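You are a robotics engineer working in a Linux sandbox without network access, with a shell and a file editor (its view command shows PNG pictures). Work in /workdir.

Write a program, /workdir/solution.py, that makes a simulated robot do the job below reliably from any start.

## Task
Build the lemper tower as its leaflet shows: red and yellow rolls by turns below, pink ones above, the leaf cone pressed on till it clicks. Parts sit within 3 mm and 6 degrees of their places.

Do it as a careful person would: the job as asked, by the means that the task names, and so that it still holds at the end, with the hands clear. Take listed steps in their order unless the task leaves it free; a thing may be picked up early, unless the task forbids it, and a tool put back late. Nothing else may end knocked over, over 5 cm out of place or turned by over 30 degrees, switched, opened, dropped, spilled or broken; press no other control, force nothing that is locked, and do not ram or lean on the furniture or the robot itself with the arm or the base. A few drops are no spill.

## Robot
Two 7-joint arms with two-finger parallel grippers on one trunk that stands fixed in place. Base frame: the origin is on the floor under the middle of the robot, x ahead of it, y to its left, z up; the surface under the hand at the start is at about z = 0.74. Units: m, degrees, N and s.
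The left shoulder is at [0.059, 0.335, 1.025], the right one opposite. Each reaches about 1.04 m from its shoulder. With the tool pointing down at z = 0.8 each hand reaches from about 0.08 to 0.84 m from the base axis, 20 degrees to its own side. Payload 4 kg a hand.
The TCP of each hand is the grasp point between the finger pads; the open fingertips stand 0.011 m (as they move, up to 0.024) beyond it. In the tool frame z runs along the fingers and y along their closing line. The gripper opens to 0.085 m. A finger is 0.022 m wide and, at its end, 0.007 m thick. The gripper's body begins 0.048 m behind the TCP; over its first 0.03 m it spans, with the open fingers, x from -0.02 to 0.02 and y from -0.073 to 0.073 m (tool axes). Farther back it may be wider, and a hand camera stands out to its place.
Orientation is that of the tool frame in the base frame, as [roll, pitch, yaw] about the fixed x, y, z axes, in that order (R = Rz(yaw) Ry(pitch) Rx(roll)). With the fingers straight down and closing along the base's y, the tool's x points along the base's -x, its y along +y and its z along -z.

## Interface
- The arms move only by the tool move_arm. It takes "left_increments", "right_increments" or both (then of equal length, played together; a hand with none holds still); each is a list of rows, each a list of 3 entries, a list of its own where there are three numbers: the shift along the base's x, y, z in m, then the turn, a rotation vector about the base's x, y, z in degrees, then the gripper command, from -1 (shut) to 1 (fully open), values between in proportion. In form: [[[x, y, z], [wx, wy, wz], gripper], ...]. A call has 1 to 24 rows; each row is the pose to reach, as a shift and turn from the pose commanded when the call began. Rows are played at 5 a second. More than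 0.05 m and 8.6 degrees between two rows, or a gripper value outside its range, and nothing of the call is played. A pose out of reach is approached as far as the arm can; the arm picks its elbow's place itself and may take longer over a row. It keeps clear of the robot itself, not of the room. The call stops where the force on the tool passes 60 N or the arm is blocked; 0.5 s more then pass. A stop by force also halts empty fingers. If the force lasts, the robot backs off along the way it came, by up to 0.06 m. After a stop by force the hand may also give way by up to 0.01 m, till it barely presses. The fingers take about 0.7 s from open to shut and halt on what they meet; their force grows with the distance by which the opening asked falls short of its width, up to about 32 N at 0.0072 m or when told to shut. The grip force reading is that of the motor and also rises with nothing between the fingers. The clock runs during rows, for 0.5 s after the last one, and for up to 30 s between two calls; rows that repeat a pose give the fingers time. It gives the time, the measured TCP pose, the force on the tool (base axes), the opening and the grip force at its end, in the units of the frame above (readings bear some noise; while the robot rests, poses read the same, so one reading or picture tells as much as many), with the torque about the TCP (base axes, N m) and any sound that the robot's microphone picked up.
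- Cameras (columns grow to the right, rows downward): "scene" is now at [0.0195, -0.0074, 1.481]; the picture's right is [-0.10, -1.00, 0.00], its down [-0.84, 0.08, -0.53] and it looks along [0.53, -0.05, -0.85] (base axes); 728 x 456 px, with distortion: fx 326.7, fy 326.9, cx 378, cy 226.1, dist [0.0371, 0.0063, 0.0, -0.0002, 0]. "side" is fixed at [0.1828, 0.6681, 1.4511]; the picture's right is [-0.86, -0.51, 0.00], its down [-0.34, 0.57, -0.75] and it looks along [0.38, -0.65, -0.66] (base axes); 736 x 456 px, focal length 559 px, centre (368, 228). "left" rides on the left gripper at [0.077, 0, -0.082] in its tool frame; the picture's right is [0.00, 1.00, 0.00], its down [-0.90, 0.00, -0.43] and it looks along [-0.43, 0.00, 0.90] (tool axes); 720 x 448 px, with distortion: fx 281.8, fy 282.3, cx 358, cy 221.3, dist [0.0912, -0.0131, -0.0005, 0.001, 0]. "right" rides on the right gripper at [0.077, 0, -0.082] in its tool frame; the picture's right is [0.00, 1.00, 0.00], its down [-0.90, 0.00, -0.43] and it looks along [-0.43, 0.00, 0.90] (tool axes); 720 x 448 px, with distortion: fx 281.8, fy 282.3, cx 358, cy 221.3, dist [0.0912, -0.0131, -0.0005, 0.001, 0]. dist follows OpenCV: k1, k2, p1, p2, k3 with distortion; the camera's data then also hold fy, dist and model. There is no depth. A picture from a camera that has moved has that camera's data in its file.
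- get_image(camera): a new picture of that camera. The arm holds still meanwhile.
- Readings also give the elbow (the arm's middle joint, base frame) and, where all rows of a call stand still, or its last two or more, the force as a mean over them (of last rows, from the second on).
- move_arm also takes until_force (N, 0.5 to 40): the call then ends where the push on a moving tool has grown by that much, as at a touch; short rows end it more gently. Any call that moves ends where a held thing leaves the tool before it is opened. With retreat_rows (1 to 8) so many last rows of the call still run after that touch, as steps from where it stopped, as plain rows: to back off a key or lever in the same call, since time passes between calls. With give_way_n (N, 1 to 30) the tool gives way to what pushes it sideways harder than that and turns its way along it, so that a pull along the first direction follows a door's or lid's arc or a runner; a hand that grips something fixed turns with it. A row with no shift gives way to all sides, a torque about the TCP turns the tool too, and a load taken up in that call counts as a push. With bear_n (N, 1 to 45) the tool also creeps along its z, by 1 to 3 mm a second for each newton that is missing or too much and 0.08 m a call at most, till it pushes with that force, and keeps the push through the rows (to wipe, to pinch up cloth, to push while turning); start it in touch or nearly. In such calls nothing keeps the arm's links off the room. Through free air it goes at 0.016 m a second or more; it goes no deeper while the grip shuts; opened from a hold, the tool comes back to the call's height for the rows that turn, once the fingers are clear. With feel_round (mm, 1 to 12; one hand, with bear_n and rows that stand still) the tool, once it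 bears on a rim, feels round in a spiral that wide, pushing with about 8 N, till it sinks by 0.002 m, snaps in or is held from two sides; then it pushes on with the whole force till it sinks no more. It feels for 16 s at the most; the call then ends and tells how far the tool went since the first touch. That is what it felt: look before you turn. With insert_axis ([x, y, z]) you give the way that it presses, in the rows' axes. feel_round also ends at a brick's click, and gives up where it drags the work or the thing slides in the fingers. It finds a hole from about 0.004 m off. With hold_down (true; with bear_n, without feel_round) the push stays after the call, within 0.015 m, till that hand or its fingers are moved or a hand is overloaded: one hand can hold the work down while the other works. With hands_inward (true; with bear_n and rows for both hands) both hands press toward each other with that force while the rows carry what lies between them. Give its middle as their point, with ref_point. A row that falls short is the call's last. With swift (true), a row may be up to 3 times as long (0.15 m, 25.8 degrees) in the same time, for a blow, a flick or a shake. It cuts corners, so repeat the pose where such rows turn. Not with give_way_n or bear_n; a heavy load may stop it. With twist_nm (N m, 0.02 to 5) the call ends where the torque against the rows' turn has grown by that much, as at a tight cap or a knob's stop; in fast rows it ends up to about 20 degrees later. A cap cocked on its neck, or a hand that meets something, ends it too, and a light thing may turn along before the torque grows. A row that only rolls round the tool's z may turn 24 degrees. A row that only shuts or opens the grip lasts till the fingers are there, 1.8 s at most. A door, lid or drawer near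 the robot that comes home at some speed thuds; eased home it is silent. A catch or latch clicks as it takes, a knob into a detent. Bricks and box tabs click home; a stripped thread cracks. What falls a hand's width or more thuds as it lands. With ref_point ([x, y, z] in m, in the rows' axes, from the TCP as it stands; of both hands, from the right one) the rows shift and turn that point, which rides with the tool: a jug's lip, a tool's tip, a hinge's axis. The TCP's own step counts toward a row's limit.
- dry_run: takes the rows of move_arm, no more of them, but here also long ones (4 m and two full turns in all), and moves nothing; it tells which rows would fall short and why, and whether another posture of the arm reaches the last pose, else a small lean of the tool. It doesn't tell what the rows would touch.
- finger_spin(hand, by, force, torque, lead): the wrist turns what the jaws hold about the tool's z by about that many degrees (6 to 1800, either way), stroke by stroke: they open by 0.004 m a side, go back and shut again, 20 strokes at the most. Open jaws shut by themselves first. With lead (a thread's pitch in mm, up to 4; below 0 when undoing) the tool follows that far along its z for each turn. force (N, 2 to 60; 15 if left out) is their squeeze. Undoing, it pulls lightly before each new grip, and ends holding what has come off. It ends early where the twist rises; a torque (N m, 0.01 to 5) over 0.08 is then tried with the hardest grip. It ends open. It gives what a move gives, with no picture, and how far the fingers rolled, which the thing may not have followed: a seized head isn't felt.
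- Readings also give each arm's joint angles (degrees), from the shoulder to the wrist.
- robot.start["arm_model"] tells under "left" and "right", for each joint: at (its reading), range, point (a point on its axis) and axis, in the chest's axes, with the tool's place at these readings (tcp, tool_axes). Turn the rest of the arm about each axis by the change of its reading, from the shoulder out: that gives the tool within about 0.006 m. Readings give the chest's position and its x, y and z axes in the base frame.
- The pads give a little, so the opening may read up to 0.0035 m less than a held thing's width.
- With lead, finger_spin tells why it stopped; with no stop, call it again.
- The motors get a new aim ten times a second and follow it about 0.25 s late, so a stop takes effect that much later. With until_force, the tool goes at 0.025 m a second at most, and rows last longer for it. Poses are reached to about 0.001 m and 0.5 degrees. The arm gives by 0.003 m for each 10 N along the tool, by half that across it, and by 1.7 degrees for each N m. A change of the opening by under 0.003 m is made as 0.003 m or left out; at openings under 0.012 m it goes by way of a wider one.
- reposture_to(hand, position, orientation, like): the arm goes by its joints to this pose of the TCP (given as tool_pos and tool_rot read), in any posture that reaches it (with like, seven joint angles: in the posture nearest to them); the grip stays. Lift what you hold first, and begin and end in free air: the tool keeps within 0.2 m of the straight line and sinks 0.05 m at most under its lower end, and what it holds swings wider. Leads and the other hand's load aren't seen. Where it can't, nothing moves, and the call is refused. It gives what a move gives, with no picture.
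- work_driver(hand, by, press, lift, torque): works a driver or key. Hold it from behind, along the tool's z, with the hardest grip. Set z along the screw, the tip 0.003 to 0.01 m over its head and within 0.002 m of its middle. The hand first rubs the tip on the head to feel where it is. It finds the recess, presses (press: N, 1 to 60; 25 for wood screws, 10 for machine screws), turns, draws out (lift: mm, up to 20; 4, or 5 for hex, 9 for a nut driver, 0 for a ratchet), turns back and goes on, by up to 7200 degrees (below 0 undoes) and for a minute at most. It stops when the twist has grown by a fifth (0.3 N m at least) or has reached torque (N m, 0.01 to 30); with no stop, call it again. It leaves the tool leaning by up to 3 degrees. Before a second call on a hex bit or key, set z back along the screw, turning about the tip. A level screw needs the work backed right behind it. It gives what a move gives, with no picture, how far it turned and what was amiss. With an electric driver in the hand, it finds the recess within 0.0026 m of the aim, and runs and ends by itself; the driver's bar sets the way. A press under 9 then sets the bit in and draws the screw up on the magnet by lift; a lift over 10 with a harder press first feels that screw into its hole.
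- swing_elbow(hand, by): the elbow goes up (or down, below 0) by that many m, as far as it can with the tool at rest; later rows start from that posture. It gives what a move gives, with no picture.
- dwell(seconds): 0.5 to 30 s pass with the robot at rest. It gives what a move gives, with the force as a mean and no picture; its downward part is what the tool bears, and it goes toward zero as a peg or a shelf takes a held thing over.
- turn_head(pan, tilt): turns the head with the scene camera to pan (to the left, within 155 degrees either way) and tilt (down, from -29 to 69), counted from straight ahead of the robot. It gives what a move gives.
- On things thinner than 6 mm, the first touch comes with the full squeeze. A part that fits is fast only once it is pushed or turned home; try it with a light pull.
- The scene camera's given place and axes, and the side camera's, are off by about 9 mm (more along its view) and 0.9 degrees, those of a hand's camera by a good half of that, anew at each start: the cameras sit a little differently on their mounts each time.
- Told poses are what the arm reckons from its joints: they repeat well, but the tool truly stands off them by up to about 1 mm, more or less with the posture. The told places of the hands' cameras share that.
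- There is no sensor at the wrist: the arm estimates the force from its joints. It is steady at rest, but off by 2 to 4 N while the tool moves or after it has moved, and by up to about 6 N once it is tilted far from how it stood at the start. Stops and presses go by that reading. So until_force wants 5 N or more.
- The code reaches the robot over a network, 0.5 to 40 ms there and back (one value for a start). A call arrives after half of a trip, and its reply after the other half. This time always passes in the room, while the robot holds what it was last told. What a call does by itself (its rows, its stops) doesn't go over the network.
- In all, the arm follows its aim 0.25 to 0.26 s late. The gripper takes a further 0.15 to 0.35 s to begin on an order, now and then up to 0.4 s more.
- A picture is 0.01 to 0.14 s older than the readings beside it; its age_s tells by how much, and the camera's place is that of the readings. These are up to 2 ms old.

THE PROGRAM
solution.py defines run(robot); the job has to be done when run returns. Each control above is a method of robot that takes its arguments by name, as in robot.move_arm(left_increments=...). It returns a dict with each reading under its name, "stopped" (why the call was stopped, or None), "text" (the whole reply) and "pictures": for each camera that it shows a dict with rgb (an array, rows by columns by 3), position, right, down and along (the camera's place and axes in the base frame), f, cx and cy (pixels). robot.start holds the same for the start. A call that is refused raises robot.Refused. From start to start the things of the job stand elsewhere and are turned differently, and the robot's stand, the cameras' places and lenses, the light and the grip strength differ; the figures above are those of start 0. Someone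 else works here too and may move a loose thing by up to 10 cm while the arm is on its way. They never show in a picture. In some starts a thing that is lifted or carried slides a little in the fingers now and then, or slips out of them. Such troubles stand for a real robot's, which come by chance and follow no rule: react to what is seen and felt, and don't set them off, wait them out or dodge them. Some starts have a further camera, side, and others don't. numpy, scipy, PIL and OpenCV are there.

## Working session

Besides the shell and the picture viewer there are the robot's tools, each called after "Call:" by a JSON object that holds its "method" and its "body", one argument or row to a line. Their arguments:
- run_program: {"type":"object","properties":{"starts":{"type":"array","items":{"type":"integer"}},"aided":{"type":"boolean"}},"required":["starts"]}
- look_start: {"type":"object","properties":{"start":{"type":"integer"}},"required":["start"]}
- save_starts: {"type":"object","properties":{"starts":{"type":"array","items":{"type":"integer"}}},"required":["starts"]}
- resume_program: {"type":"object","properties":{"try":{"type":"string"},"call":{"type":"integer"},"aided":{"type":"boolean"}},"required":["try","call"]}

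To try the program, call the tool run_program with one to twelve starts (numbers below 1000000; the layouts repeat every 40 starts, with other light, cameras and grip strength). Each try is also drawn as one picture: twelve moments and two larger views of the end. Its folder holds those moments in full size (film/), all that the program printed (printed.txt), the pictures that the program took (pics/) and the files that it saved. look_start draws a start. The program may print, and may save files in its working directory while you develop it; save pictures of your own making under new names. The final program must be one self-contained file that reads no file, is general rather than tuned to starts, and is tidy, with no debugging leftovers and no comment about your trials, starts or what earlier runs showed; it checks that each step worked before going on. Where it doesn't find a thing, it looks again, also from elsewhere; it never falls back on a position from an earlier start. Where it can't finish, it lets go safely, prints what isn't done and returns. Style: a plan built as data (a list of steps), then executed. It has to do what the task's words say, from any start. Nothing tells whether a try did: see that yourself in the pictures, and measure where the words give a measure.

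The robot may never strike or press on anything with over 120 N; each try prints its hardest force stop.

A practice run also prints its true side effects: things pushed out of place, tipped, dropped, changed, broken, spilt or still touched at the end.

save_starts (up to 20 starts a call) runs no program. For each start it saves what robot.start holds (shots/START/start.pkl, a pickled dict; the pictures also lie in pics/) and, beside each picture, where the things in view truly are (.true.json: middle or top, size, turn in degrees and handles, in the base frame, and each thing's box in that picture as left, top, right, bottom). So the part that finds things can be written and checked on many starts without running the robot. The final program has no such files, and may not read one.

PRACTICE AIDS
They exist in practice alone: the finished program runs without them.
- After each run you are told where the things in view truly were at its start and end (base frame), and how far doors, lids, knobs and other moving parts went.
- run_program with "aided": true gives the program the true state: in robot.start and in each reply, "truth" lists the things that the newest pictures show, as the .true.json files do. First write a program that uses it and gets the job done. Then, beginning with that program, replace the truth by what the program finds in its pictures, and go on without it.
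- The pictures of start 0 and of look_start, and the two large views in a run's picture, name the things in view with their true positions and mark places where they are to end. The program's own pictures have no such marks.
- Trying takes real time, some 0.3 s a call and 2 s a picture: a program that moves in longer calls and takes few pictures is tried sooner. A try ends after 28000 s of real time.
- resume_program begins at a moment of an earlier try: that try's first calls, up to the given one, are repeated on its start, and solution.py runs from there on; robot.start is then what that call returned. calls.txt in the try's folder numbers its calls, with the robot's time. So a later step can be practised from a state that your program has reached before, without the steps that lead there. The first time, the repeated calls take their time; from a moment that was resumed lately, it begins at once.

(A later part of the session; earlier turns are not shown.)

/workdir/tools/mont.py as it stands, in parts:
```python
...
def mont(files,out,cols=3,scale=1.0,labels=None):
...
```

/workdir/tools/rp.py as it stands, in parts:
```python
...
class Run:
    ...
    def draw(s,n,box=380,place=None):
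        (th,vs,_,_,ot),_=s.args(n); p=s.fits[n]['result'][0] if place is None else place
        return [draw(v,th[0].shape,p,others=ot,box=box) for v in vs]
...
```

Call:
{"method": "run_program", "body": {
  "starts": [0,1,4,11]
}}

```text
start 0: the program ran to its end; ended at 322 s after 146 calls; force stops 0; side effects: none; picture: runs/011_start0/film.png
truly, at the start (base frame, m): tower base middle [0.472, -0.09, 0.816], turned -92.0 degrees; bamboo spacer middle [0.39, -0.504, 0.778], turned 103.0 degrees; upper tier middle [0.517, -0.326, 0.773], turned 83.0 degrees; red party roll middle [0.395, 0.097, 0.766], turned -89.0 degrees; yellow party roll middle [0.316, 0.194, 0.759], turned -25.0 degrees; red party roll middle [0.502, 0.262, 0.766], turned 44.0 degrees; yellow party roll middle [0.579, 0.323, 0.766], turned 170.0 degrees; red party roll middle [0.563, 0.177, 0.766], turned -96.0 degrees; yellow party roll middle [0.478, 0.095, 0.766], turned -90.0 degrees; pink party roll middle [0.369, 0.274, 0.766], turned 29.0 degrees; pink party roll middle [0.48, 0.179, 0.766], turned -96.0 degrees; pink party roll middle [0.56, 0.092, 0.766], turned -90.0 degrees; leaf cone middle [0.559, -0.486, 0.762], turned -28.0 degrees; tower parts board middle [0.472, -0.09, 0.744], turned -92.0 degrees; tower leaflet middle [0.761, 0.063, 0.873], turned -97.0 degrees
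truly, at the end (base frame, m): tower base middle [0.472, -0.09, 0.816], turned -92.0 degrees; bamboo spacer middle [0.472, -0.091, 0.79], turned 165.0 degrees; upper tier middle [0.471, -0.09, 0.843], turned 148.0 degrees; red party roll middle [0.395, 0.097, 0.766], turned -89.0 degrees; yellow party roll middle [0.316, 0.194, 0.759], turned -25.0 degrees; red party roll middle [0.502, 0.262, 0.766], turned 44.0 degrees; yellow party roll middle [0.579, 0.323, 0.766], turned 170.0 degrees; red party roll middle [0.563, 0.177, 0.766], turned -96.0 degrees; yellow party roll middle [0.478, 0.095, 0.766], turned -90.0 degrees; pink party roll middle [0.369, 0.274, 0.766], turned 29.0 degrees; pink party roll middle [0.48, 0.179, 0.766], turned -96.0 degrees; pink party roll middle [0.56, 0.092, 0.766], turned -90.0 degrees; leaf cone middle [0.472, -0.09, 0.905], turned -77.0 degrees; sieve disc middle [0.595, -0.635, 0.75], turned -90.0 degrees
[55] Trouble: there is no way to carry the spacer as it is held.
[146] The tower is built.
pics 44 real 290s

start 1: the program ran to its end; ended at 348 s after 152 calls; force stops 0; side effects: none; picture: runs/011_start1/film.png
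truly, at the start (base frame, m): tower base middle [0.453, 0.111, 0.816], turned -91.0 degrees; bamboo spacer middle [0.601, -0.313, 0.752], turned 87.0 degrees; upper tier middle [0.448, -0.129, 0.773], turned -91.0 degrees; red party roll middle [0.347, 0.28, 0.766], turned -61.0 degrees; yellow party roll middle [0.338, 0.373, 0.766], turned 123.0 degrees; red party roll middle [0.459, 0.466, 0.766], turned -89.0 degrees; yellow party roll middle [0.545, 0.499, 0.766], turned -84.0 degrees; red party roll middle [0.554, 0.375, 0.766], turned -128.0 degrees; yellow party roll middle [0.456, 0.296, 0.766], turned -89.0 degrees; pink party roll middle [0.356, 0.518, 0.766], turned -46.0 degrees; pink party roll middle [0.436, 0.377, 0.766], turned 54.0 degrees; pink party roll middle [0.549, 0.286, 0.766], turned 17.0 degrees; leaf cone middle [0.474, -0.268, 0.762], turned 165.0 degrees; tower parts board middle [0.453, 0.111, 0.744], turned -91.0 degrees
truly, at the end (base frame, m): tower base middle [0.452, 0.111, 0.816], turned -91.0 degrees; bamboo spacer middle [0.452, 0.112, 0.79], turned 175.0 degrees; upper tier middle [0.452, 0.112, 0.843], turned -91.0 degrees; red party roll middle [0.347, 0.28, 0.766], turned -61.0 degrees; yellow party roll middle [0.338, 0.373, 0.766], turned 123.0 degrees; red party roll middle [0.459, 0.466, 0.766], turned -89.0 degrees; yellow party roll middle [0.545, 0.499, 0.766], turned -84.0 degrees; red party roll middle [0.554, 0.375, 0.766], turned -128.0 degrees; yellow party roll middle [0.456, 0.296, 0.766], turned -89.0 degrees; pink party roll middle [0.356, 0.518, 0.766], turned -46.0 degrees; pink party roll middle [0.436, 0.377, 0.766], turned 54.0 degrees; pink party roll middle [0.549, 0.286, 0.766], turned 17.0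 degrees; leaf cone middle [0.452, 0.111, 0.905], turned -48.0 degrees
[91] Trouble: there is no way to bring the spacer to its place.
[152] The tower is built.
pics 47 real 310s

start 4: the program ran to its end; ended at 284 s after 130 calls; force stops 0; side effects: none; picture: runs/011_start4/film.png
truly, at the start (base frame, m): tower base middle [0.623, 0.053, 0.816], turned -90.0 degrees; bamboo spacer middle [0.527, -0.413, 0.752], turned -2.0 degrees; upper tier middle [0.621, -0.187, 0.773], turned -90.0 degrees; red party roll middle [0.541, 0.239, 0.766], turned -87.0 degrees; yellow party roll middle [0.492, 0.344, 0.764], turned 99.0 degrees; red party roll middle [0.625, 0.408, 0.766], turned -88.0 degrees; yellow party roll middle [0.682, 0.462, 0.766], turned 95.0 degrees; red party roll middle [0.708, 0.322, 0.766], turned -94.0 degrees; yellow party roll middle [0.624, 0.238, 0.766], turned -88.0 degrees; pink party roll middle [0.544, 0.476, 0.766], turned 71.0 degrees; pink party roll middle [0.593, 0.31, 0.766], turned 21.0 degrees; pink party roll middle [0.707, 0.237, 0.766], turned -88.0 degrees; leaf cone middle [0.663, -0.387, 0.759], turned -29.0 degrees; tower parts board middle [0.623, 0.053, 0.744], turned -90.0 degrees
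truly, at the end (base frame, m): tower base middle [0.623, 0.053, 0.816], turned -90.0 degrees; bamboo spacer middle [0.623, 0.053, 0.79], turned -126.0 degrees; upper tier middle [0.622, 0.053, 0.843], turned 31.0 degrees; red party roll middle [0.541, 0.239, 0.766], turned -87.0 degrees; yellow party roll middle [0.491, 0.344, 0.764], turned 98.0 degrees; red party roll middle [0.625, 0.408, 0.766], turned -88.0 degrees; yellow party roll middle [0.682, 0.462, 0.766], turned 95.0 degrees; red party roll middle [0.708, 0.322, 0.766], turned -94.0 degrees; yellow party roll middle [0.624, 0.238, 0.766], turned -88.0 degrees; pink party roll middle [0.544, 0.476, 0.766], turned 71.0 degrees; pink party roll middle [0.593, 0.31, 0.766], turned 21.0 degrees; pink party roll middle [0.707, 0.237, 0.766], turned -88.0 degrees; leaf cone middle [0.623, 0.053, 0.905], turned -43.0 degrees
[55] Trouble: the right arm was stopped: stopped in row 4 (right hand): the held thing left the tool; the commanded pose is now the measured one.
[130] The tower is built.
pics 40 real 253s

start 11: the program ran to its end; ended at 269 s after 112 calls; force stops 0; side effects: none; picture: runs/011_start11/film.png
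truly, at the start (base frame, m): tower base middle [0.462, -0.013, 0.816], turned -88.0 degrees; bamboo spacer middle [0.591, -0.387, 0.778], turned 148.0 degrees; upper tier middle [0.408, -0.327, 0.773], turned -176.0 degrees; red party roll middle [0.368, 0.188, 0.766], turned -115.0 degrees; yellow party roll middle [0.343, 0.293, 0.766], turned -13.0 degrees; red party roll middle [0.447, 0.341, 0.766], turned -86.0 degrees; yellow party roll middle [0.564, 0.412, 0.766], turned -8.0 degrees; red party roll middle [0.534, 0.26, 0.766], turned -92.0 degrees; yellow party roll middle [0.454, 0.171, 0.766], turned -86.0 degrees; pink party roll middle [0.38, 0.413, 0.766], turned -71.0 degrees; pink party roll middle [0.451, 0.256, 0.766], turned -92.0 degrees; pink party roll middle [0.56, 0.189, 0.766], turned 76.0 degrees; leaf cone middle [0.537, -0.391, 0.786], turned 92.0 degrees; tower parts board middle [0.462, -0.013, 0.744], turned -88.0 degrees; tower leaflet middle [0.801, 0.113, 0.873], turned -100.0 degrees
truly, at the end (base frame, m): tower base middle [0.461, -0.013, 0.816], turned -88.0 degrees; bamboo spacer middle [0.46, -0.013, 0.79], turned 1.0 degrees; upper tier middle [0.461, -0.012, 0.843], turned 152.0 degrees; red party roll middle [0.368, 0.188, 0.766], turned -115.0 degrees; yellow party roll middle [0.343, 0.293, 0.766], turned -13.0 degrees; red party roll middle [0.447, 0.341, 0.766], turned -86.0 degrees; yellow party roll middle [0.564, 0.412, 0.766], turned -8.0 degrees; red party roll middle [0.534, 0.26, 0.766], turned -92.0 degrees; yellow party roll middle [0.454, 0.171, 0.766], turned -86.0 degrees; pink party roll middle [0.38, 0.413, 0.766], turned -71.0 degrees; pink party roll middle [0.451, 0.256, 0.766], turned -92.0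 degrees; pink party roll middle [0.56, 0.189, 0.766], turned 76.0 degrees; leaf cone middle [0.461, -0.013, 0.905], turned -113.0 degrees; drip pan middle [0.619, -0.685, 0.75], turned -90.0 degrees
[79] Trouble: there is no way to bring the cone to its place.
[112] The tower is built.
pics 36 real 253s
```

```bash
cd /workdir; for s in 0 1 4 11; do echo "--- $s"; sed -n '/search spacer/,$p' runs/011_start$s/log.txt | grep -v "identify\|set_grip\|reposture\|until_force': 5} .* $" | cut -c1-250 | sed -n '/check OK upper/,$p' | head -40; done
```

```text
--- 0
[103 p33] check OK upper tier d[-0.5  0.   0. ] misfit 0.17
[103 p33] choose == cone right cost 15.3 w40 (0.551 -0.465 0.780 lean 4 cam 111)->(0.470 -0.583 0.773 lean 3 cam -90) STAGE tilt 108
[105 p34]   fit#31 cone 1 v1 d[ 0.9 -0.4 -1.1] r[-0.4 -0.3 -0.4] share 0.64 
[105 p34] recognise (0.5471 -0.4529 0.7711 t108.1 h110.2) 0.66
[112 p35]   fit#32 cone 1 v1 d[ 0.1  1.  -0.1] r[-4.4 -0.  -0. ] share 0.61 
[117 p36]   fit#33 cone 1 v1 d[ 0.1  0.1 -0.3] r[-0.4  0.1 -0.3] share 0.52 
[117 p36] recognise (0.4705 -0.5961 0.7627 t108.5 h-90.3) 0.40
[122 p38]   fit#34 cone 1 v2 d[ 0.7 -2.7  0. ] r[ 1.8 -0.1  0.2] share 0.64 
[122 p38] recognise (0.4711 -0.5989 0.7630 t106.3 h-89.8) 0.55
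[122 p38] choose == cone right cost 8.0 w40 (0.471 -0.578 0.768 lean 41 cam 90)->(0.477 -0.100 0.886 lean 65 cam 118) 
[126 p40]   fit#35 cone 1 v2 d[ 0.5 -0.2  0.4] r[ 0.2 -0.1  0.1] share 0.63 
[126 p40] recognise (0.4716 -0.5991 0.7634 t106.1 h-89.8) 0.60
[133 p41]   fit#36 cone 1 v1 d[ 0.6 -0.  -1.5] r[-2.4 -1.9  0.2] share 0.76 
[133 p41]   fit#37 upper tier 1 v1 d[-0.8  1.3  0. ] r[-0.  0.  0.] share 0.67 
[135 p41]  move {'until_force': 8} [0.4761, -0.0995, 0.8854] F [0.2, -1.6, 1.6] op 0.0401 32.2  
[136 p41]  move {'bear_n': 10, 'insert_axis': [0, 0, -1]} [0.4765, -0.0993, 0.884] F [-0.6, -3.2, 10.0] op 0.0395 31.6  heard: snap
[139 p42]   fit#38 upper tier 1 v1 d[ 0.3 -0.9 -0.5] r[-0.   0.  -0.1] share 0.87 
[139 p42]   fit#39 cone 1 v1 d[-0.  -0.8  0.7] r[1.1 0.1 0.5] share 0.76 
[139 p42] recognise (0.4717 -0.0888 0.8651 t1.4 h-61.9) 0.85
[139 p42] check OK cone d[0.4 1.2 0. ] misfit 0.46
[144 p44]   fit#40 upper tier 1 v2 d[-0.1 -0.3  0. ] r[-0.   0.   0.1] share 0.88 
[144 p44]   fit#41 cone 1 v2 d[ 0.3 -0.4 -0. ] r[0.1 0.2 0. ] share 0.74 
[144 p44] inspect done
[146 p44] !! The tower is built.
--- 1
[113 p38] check OK upper tier d[0.3 0.3 0. ] misfit 0.17
[113 p38] choose == cone right cost 15.2 w40 (0.495 -0.274 0.783 lean 6 cam -15)->(0.515 -0.202 0.782 lean 3 cam 90) STAGE tilt 108
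[116 p39]   fit#26 cone 1 v1 d[0.6 3.5 0.1] r[0.1 1.  2.7] share 0.37 
[116 p39] recognise (0.5089 -0.2742 0.7761 t110.1 h-12.5) 0.43
[122 p40]   fit#27 cone 1 v1 d[-0.1 -0.6 -1.2] r[ 0.5 -0.  -0. ] share 0.58 
[127 p41]   fit#28 cone 1 v1 d[-0.  -2.3 -0.4] r[1.8 0.1 0.5] share 0.56 
[127 p41] recognise (0.5146 -0.1908 0.7744 t109.8 h90.5) 0.62
[127 p41] choose == cone right cost 7.9 w40 (0.515 -0.212 0.779 lean 45 cam -90)->(0.458 0.102 0.887 lean 65 cam 119) 
[132 p43]   fit#29 cone 1 v2 d[1.3 1.2 0.1] r[-1.3  0.1 -1.6] share 0.56 
[132 p43] recognise (0.5159 -0.1896 0.7745 t108.4 h88.8) 0.58
[139 p44]   fit#30 cone 1 v1 d[-1.2  1.6 -0.9] r[ 0.6 -0.1  0.1] share 0.62 
[139 p44]   fit#31 upper tier 1 v1 d[-0.8  0.6  0. ] r[-0.  -0.   0.1] share 0.72 
[141 p44]  move {'until_force': 8} [0.4584, 0.1012, 0.8854] F [2.1, -3.9, 3.8] op 0.0399 38.0  
[142 p44]  move {'bear_n': 10, 'insert_axis': [0, 0, -1]} [0.4584, 0.1008, 0.8843] F [1.4, -4.3, 9.3] op 0.0395 38.0  heard: snap
[145 p45]   fit#32 upper tier 1 v1 d[-0.2 -0.4 -0.4] r[ 0.  -0.  -0.2] share 0.75 
[145 p45]   fit#33 cone 1 v1 d[ 0.1  0.5 -0.4] r[ 0.7 -0.4 -0.7] share 0.79 
[145 p45] recognise (0.4517 0.1122 0.8648 t1.4 h-61.2) 0.85
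[145 p45] check OK cone d[0.1 0.3 0. ] misfit 0.25
[150 p47]   fit#34 upper tier 1 v2 d[0.1 0.1 0.1] r[-0.  0.  0.] share 0.85 
[150 p47]   fit#35 cone 1 v2 d[ 0.2 -0.1 -0. ] r[-0.1  0.  -0.1] share 0.58 
[150 p47] inspect done
[152 p47] !! The tower is built.
--- 4
[102 p34] check OK upper tier d[ 0.3 -0.3  0. ] misfit 0.34
[102 p34] choose == cone right cost 6.7 w40 (0.652 -0.404 0.769 lean 25 cam 60)->(0.624 0.042 0.886 lean 65 cam 91) 
[107 p36]   fit#41 cone 1 v2 d[ 0.4 -0.5  1.4] r[ 0.9 -0.6 -1.2] share 0.70 
[107 p36] recognise (0.6437 -0.4198 0.7592 t88.8 h59.0) 0.66
[117 p37]   fit#42 cone 1 v1 d[ 0.   0.3 -0.3] r[-1.8 -0.5  0.2] share 0.76 
[117 p37]   fit#43 upper tier 1 v1 d[-0.7  1.4 -0. ] r[-0.  -0.   0.1] share 0.54 
[119 p37]  move {'until_force': 8} [0.6232, 0.0427, 0.8859] F [1.9, 2.8, 2.1] op 0.0392 42.4  
[120 p37]  move {'bear_n': 10, 'insert_axis': [0, 0, -1]} [0.6231, 0.0423, 0.8846] F [0.0, 1.2, 9.5] op 0.0392 42.5  heard: snap
[123 p38]   fit#44 upper tier 1 v1 d[ 0.2 -0.3 -1.2] r[-0.   0.  -0.3] share 0.88 
[123 p38]   fit#45 cone 1 v1 d[ 0.9 -0.9 -0.2] r[ 1.3 -0.3 -0.9] share 0.79 
[123 p38] recognise (0.6227 0.0535 0.8664 t1.9 h-89.1) 0.86
[123 p38] check OK cone d[-0.1 -0.1  0. ] misfit 0.43
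[128 p40]   fit#46 upper tier 1 v2 d[ 0.1 -0.7 -0.8] r[0.1 0.  0.2] share 0.85 
[128 p40]   fit#47 cone 1 v2 d[ 0.1  0.7 -0.1] r[-0.2  0.1  0. ] share 0.66 
[128 p40] inspect done
[130 p40] !! The tower is built.
--- 11
[79 p28] check OK upper tier d[-0.3 -0.   0. ] misfit 0.10
[79 p28] choose none
[79 p28] choose none
[79 p28] forget cone(0.5350 -0.3889 0.7457 t1.3 h0.4)
[79 p28] !! Trouble: there is no way to bring the cone to its place.
[89 p31] search cone 3 views -> ['(0.5368 -0.3897 0.7479 t0.3 h-2.6)']
[89 p31] choose == cone right cost 6.1 w40 (0.545 -0.395 0.777 lean 35 cam 147)->(0.454 -0.003 0.897 lean 35 cam -58) 
[91 p32]   fit#22 cone 1 v1 d[-0.1  0.6 -0.4] r[ 0.   0.2 -0.3] share 0.78 
[91 p32] recognise (0.5368 -0.3891 0.7475 t0.1 h-2.9) 0.60
[98 p33]   fit#23 cone 1 v1 d[-0.9 -0.3 -1.8] r[ 0.1 -0.2 -0.2] share 0.77 
[98 p33]   fit#24 upper tier 1 v1 d[ 0.5 -0.1 -1.1] r[0.  0.  0.1] share 0.87 
[100 p33]  move {'until_force': 8} [0.4559, -0.0036, 0.8954] F [-0.3, 0.1, 1.8] op 0.0403 44.1  
[101 p33]  move {'bear_n': 10, 'insert_axis': [0, 0, -1]} [0.4561, -0.0036, 0.8952] F [-2.0, -0.6, 9.5] op 0.0403 44.3  
[102 p33]  move {'bear_n': 14, 'insert_axis': [0, 0, -1]} [0.4557, -0.0038, 0.8941] F [-2.9, -1.9, 13.2] op 0.0403 44.5  heard: snap
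[105 p34]   fit#25 upper tier 1 v1 d[-0.4  0.4 -1.4] r[0. 0. 0.] share 0.85 
[105 p34]   fit#26 cone 1 v1 d[-1.2 -0.6 -0.2] r[-0.1 -0.4 -0. ] share 0.78 
[105 p34] recognise (0.4597 -0.0128 0.8638 t0.6 h121.7) 0.72
[105 p34] check OK cone d[-0.1 -1.2  0. ] misfit 0.42
[110 p36]   fit#27 upper tier 1 v2 d[ 0.5  0.8 -0.4] r[ 0.  0. -0.] share 0.86 
[110 p36]   fit#28 cone 1 v2 d[ 0.4  0.1 -0. ] r[-0.1  0.1 -0.1] share 0.63 
[110 p36] inspect done
[112 p36] !! The tower is built.
```

```bash
cd /workdir; for s in 0 1 4; do echo "--- $s"; sed -n '/search spacer/,/check OK spacer/p' runs/011_start$s/log.txt | grep -v "identify\|reposture\|until_force': 5} .* $" | cut -c1-200 | head -34; done
```

```text
--- 0
[45 p20] search spacer 20 views -> ['(0.3903 -0.5044 0.7743 t0.4 h5.3)']
[45 p20] choose == spacer right cost 2.6 w25 (0.388 -0.511 0.800 lean 30 cam 65)->(0.479 -0.091 0.817 lean 30 cam 178) 
[48 p21]   fit#12 spacer 1 v1 d[-0.   0.2  0.8] r[ 0.1 -0.  -0.2] share 0.81 
[48 p21] recognise (0.3903 -0.5042 0.7751 t0.4 h5.1) 0.86
[52 p21] set_grip op 0.0249 squeeze 31.8
[55 p22]   fit#13 spacer 1 v1 d[-1.  -0.2  0.4] r[0.2 2.3 0.1] share 0.31 
[55 p22]   fit#14 spacer 1 v1 d[-1.  -0.2  0.4] r[0.2 2.3 0.1] share 0.31 
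[55 p22]   fit#15 spacer 1 v1 d[ 0.2 -0.  -0.8] r[-0.  -0.7 -0. ] share 0.36 
[55 p22]   fit#16 spacer 1 v1 d[-2.8 -0.4  2.3] r[0.2 4.2 0. ] share 0.33 
[55 p22]   fit#17 spacer 1 v1 d[ 0.2 -0.   0.8] r[-0.1 -1.  -0. ] share 0.43 
[55 p22]   fit#18 spacer 1 v1 d[1.2 0.3 0.3] r[-0.2 -1.6 -0.2] share 0.45 
[55 p22]   fit#19 spacer 1 v1 d[-0.9 -0.   1.6] r[ 0.   2.6 -0. ] share 0.53 
[55 p22]   fit#20 base 1 v1 d[-0.6 -0.   0.5] r[ 0. -0. -0.] share 0.88 
[55 p22] !! Trouble: there is no way to carry the spacer as it is held.
[59 p22] forget spacer(0.3906 -0.5042 0.7947 t0.5 h-114.9)
[60 p22] set_grip op 0.0388 squeeze 0.1
[69 p25] search spacer 3 views -> ['(0.3915 -0.4998 0.7772 t0.1 h-4.3)']
[69 p25] choose == spacer right cost 2.6 w25 (0.394 -0.506 0.803 lean 30 cam 116)->(0.478 -0.091 0.817 lean 30 cam 178) 
[73 p26]   fit#21 spacer 1 v1 d[ 0.1 -0.1  0.6] r[ 0.1  0.2 -0.4] share 0.98 
[73 p26] recognise (0.3916 -0.4999 0.7778 t0.2 h-4.7) 0.94
[77 p26] set_grip op 0.0260 squeeze 31.9
[79 p27]   fit#22 spacer 1 v1 d[-0.8  0.3 -0.1] r[-0.2 -0.5 -0.2] share 0.82 
[79 p27]   fit#23 base 1 v1 d[-0.1 -0.1  0.2] r[-0.  -0.  -0.1] share 0.86 
[81 p27]  move {'until_force': 8} [0.479, -0.0912, 0.8153] F [-0.7, 0.1, 2.2] op 0.026 32.8  
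[82 p27] set_grip op 0.0395 squeeze 0.1
[84 p28]   fit#24 base 1 v1 d[ 0.6  0.2 -0.4] r[ 0.  -0.   0.1] share 0.91 
[84 p28]   fit#25 spacer 1 v1 d[1.  0.1 0. ] r[-0.   0.5 -0. ] share 0.80 
[84 p28] recognise (0.4719 -0.0908 0.7898 t0.5 h-2.3) 0.82
[84 p28] check OK spacer d[-0.1 -0.4  0. ] misfit 0.16
--- 1
[48 p20] search spacer 20 views -> ['(0.6009 -0.3132 0.7483 t90.5 h178.1)']
[48 p20] choose == spacer right cost 17.4 w25 (0.589 -0.313 0.769 lean 1 cam -2)->(0.615 -0.213 0.773 lean 0 cam -90) STAGE tilt 90
[51 p21]   fit#12 spacer 1 v1 d[-2.3  0.3  1.5] r[ 0.   0.7 -0.3] share 0.76 
[51 p21] recognise (0.5986 -0.3129 0.7498 t91.3 h177.9) 0.74
[55 p21] set_grip op 0.0259 squeeze 37.8
[57 p22]   fit#13 spacer 1 v1 d[-0.2 -0.6  0.9] r[-2.8 -0.   0.1] share 0.76 
[60 p22] set_grip op 0.0395 squeeze 0.1
[62 p23]   fit#14 spacer 1 v1 d[0.  0.3 0.3] r[-0.5 -0.   0.2] share 0.87 
[62 p23] recognise (0.6154 -0.2250 0.7512 t90.7 h-89.8) 0.85
[62 p23] choose == spacer right cost 8.7 w25 (0.616 -0.247 0.769 lean 29 cam -90)->(0.461 0.095 0.814 lean 60 cam 119) 
[66 p25]   fit#15 spacer 1 v2 d[-0.2 -1.3  1.7] r[-0.6  0.2 -0.3] share 0.85 
[66 p25] recognise (0.6152 -0.2263 0.7529 t91.2 h-90.1) 0.85
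[70 p25] set_grip op 0.0259 squeeze 37.6
[73 p26]   fit#16 spacer 1 v1 d[-0.6  0.3 -0.3] r[ 0.1 -0.4  0.2] share 0.78 
[73 p26]   fit#17 base 1 v1 d[-0.7  1.4  0.1] r[0.  0.  0.1] share 0.85 
[75 p26]  move {'until_force': 8} [0.4606, 0.0958, 0.8123] F [0.3, -4.1, 4.3] op 0.0259 37.8  
[76 p26] set_grip op 0.0388 squeeze 0.0
[78 p27]   fit#18 base 1 v1 d[ 0.2 -0.8  0.1] r[ 0.1  0.  -0.1] share 0.88 
[78 p27]   fit#19 spacer 1 v1 d[ 0.2 -0.1  0.1] r[ 0.6  0.2 -0.1] share 0.84 
[78 p27] recognise (0.4512 0.1113 0.7894 t0.8 h-60.7) 0.53
[78 p27] check OK spacer d[-0.7  0.1  0. ] misfit 0.26
[91 p32] search spacer 3 views -> ['(0.5446 0.1657 0.7624 t91.4 h-74.4)']
[91 p32] choose none
[91 p32] choose none
[91 p32] forget spacer(0.5446 0.1657 0.7624 t91.4 h-74.4)
[91 p32] !! Trouble: there is no way to bring the spacer to its place.
[99 p35] search spacer 3 views -> []
[99 p35]   fit#22 spacer 1 v3 d[ 0.5  0.7 -1.5] r[-0.2  0.1  0.6] share 0.80 
[99 p35] choose == upper tier right cost 1.1 w25 (0.449 -0.127 0.791 lean 0 cam 179)->(0.452 0.111 0.864 lean 0 cam 179) 
[102 p36]   fit#23 upper tier 1 v1 d[ 0.7 -2.1  0.5] r[ 0.3 -0.2  0.2] share 0.87 
[102 p36] recognise (0.4491 -0.1294 0.7485 t0.3 h-0.9) 0.85
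[106 p36] set_grip op 0.0248 squeeze 37.6
[108 p37]   fit#24 upper tier 1 v1 d[-0.4 -0.6 -1.3] r[-0.  -0.1  0.2] share 0.85 
[110 p37]  move {'until_force': 8} [0.453, 0.1119, 0.8624] F [1.5, 0.9, -2.6] op 0.0248 37.6  
--- 4
[46 p20] search spacer 20 views -> ['(0.5274 -0.4139 0.7515 t84.4 h87.9)']
[46 p20] choose == spacer right cost 7.7 w25 (0.528 -0.390 0.770 lean 34 cam 88)->(0.607 0.053 0.816 lean 50 cam -0) 
[50 p22]   fit#12 spacer 1 v2 d[-0.4 -0.2  1.1] r[-3.8 -0.3 -0. ] share 0.78 
[50 p22] recognise (0.5270 -0.4141 0.7526 t88.2 h87.9) 0.74
[54 p22] set_grip op 0.0259 squeeze 43.1
[55 p22]  move {} [0.5276, -0.39, 0.8264] F [-0.8, -0.4, 0.4] op 0.0 31.3 stopped in row 4 (right hand): the held thing left the tool; the comma 
[55 p22] !! Trouble: the right arm was stopped: stopped in row 4 (right hand): the held thing left the tool; the commanded pose is now the measured one.
[55 p22] forget spacer(0.5267 -0.4146 0.8098 t88.0 h-94.5)
[56 p22] set_grip op 0.0389 squeeze 0.1
[65 p25] search spacer 3 views -> ['(0.5275 -0.4147 0.7520 t89.9 h88.0)']
[65 p25] choose == spacer right cost 10.1 w25 (0.528 -0.390 0.768 lean 40 cam 88)->(0.607 0.053 0.816 lean 50 cam -0) 
[71 p27]   fit#13 spacer 1 v2 d[-0.1 -0.5  0.3] r[ 1.1 -0.5 -0.1] share 0.76 
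[71 p27] recognise (0.5273 -0.4152 0.7523 t88.8 h87.9) 0.73
[75 p27] set_grip op 0.0259 squeeze 42.9
[78 p28]   fit#14 spacer 1 v1 d[ 0.5  0.  -0.1] r[-0.2  1.2  0.1] share 0.79 
[78 p28]   fit#15 base 1 v1 d[ 1.4 -0.6  0.5] r[-0.  -0.1  0.1] share 0.89 
[80 p28]  move {'until_force': 8} [0.6074, 0.0524, 0.8141] F [1.3, 0.7, 1.5] op 0.0259 42.5  
[81 p28] set_grip op 0.0396 squeeze 0.0
[83 p29]   fit#16 base 1 v1 d[-0.2  0.6 -0.8] r[-0.2  0.1 -0.1] share 0.93 
[83 p29]   fit#17 spacer 1 v1 d[-0.4  0.4  0.2] r[ 0.  -0.1 -0.1] share 0.70 
[83 p29] recognise (0.6237 0.0524 0.7887 t0.3 h179.8) 0.48
[83 p29] check OK spacer d[-0.2 -0.4  0. ] misfit 0.16
```

```bash
cd /workdir; grep -A6 "fit#20" runs/011_start0/log.txt | cut -c1-200 | tail -5; python3 - <<'EOF'
import sys; sys.path[:0]=['/workdir/tools']
from rp import *
R=Run('011_start0')
ims=R.draw(13)+R.draw(19)+R.draw(22)+R.draw(32)+R.draw(33)+R.draw(36)
R=Run('011_start1'); ims+=R.draw(26)+R.draw(30)
mont(ims,'view/a.png',4)
EOF
```

```text
[58 p22]  move {'until_force': 5} [0.3879, -0.5102, 0.8204] F [0.0, -0.2, -1.0] op 0.0249 32.1 stopped in row 3 (right hand): the force on the tool changed by as muc 
[59 p22]  move {'until_force': 5} [0.3879, -0.5102, 0.8204] F [0.0, -0.6, -1.7] op 0.0249 31.3 stopped in row 2 (right hand): the force on the tool changed by as muc 
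[59 p22] forget spacer(0.3906 -0.5042 0.7947 t0.5 h-114.9)
[60 p22] set_grip op 0.0388 squeeze 0.1
[69 p25] identify spacer (0.3915 -0.4998 0.7772 t0.1 h-4.3) 0.76Traceback (most recent call last):
  File "<stdin>", line 5, in <module>
  File "/workdir/tools/rp.py", line 37, in draw
    (th,vs,_,_,ot),_=s.args(n); p=s.fits[n]['result'][0] if place is None else place
                     ~~~~~~^^^
  File "/workdir/tools/rp.py", line 34, in args
    f=s.fits[n]; k={'reaches':f['reaches']} if f['reaches'] else {}
      ~~~~~~^^^
IndexError: list index out of range
```

View /workdir/view/a.png

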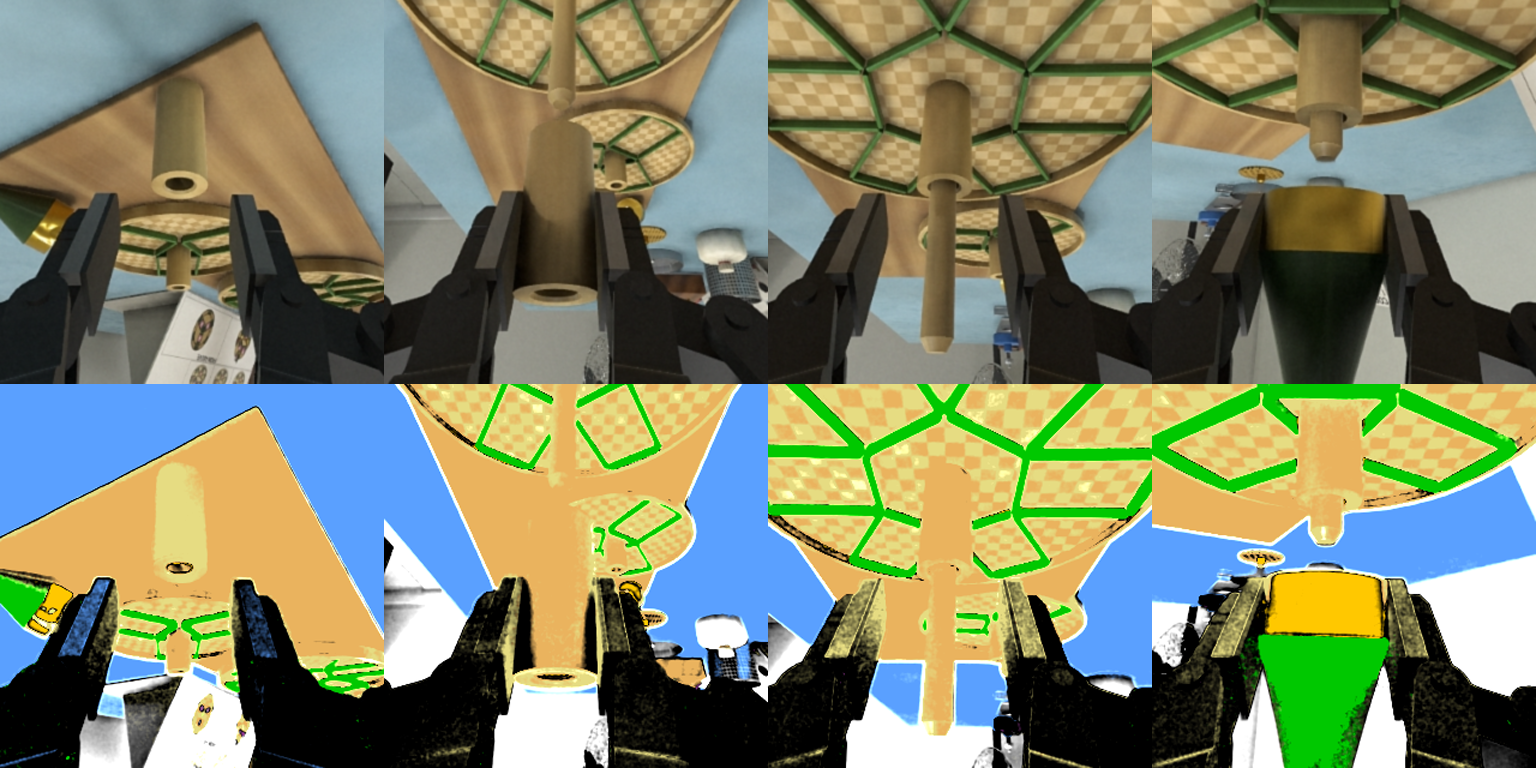

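```bash
cd /workdir && wc -l src/* tools/* && cat build.sh
```

```text
   145 src/10_head.py
   132 src/20_view.py
   291 src/30_shapes.py
   104 src/40_fit.py
   149 src/45_find.py
    90 src/47_terrain.py
   243 src/50_arm.py
   190 src/60_plan.py
   180 src/70_place.py
   309 src/80_build.py
    29 tools/cam.py
    78 tools/debug_tail.py
    37 tools/det.py
    63 tools/dev.py
    19 tools/dims1.py
    40 tools/dims2.py
    25 tools/dims3.py
     6 tools/ed.py
    40 tools/explore_lib.py
    25 tools/kin.py
    13 tools/maps.py
    14 tools/mont.py
    25 tools/replay.py
    43 tools/rp.py
    32 tools/simplan.py
    11 tools/summ.py
    13 tools/t_route.py
    28 tools/t_survey.py
     8 tools/truth.py
  2382 total
#!/bin/bash
cd /workdir
cat src/[0-9]*.py > main.py
if [ "$1" = dbg ]; then cat main.py tools/debug_tail.py > solution.py; elif [ "$1" = final ]; then cp main.py solution.py; fi
```

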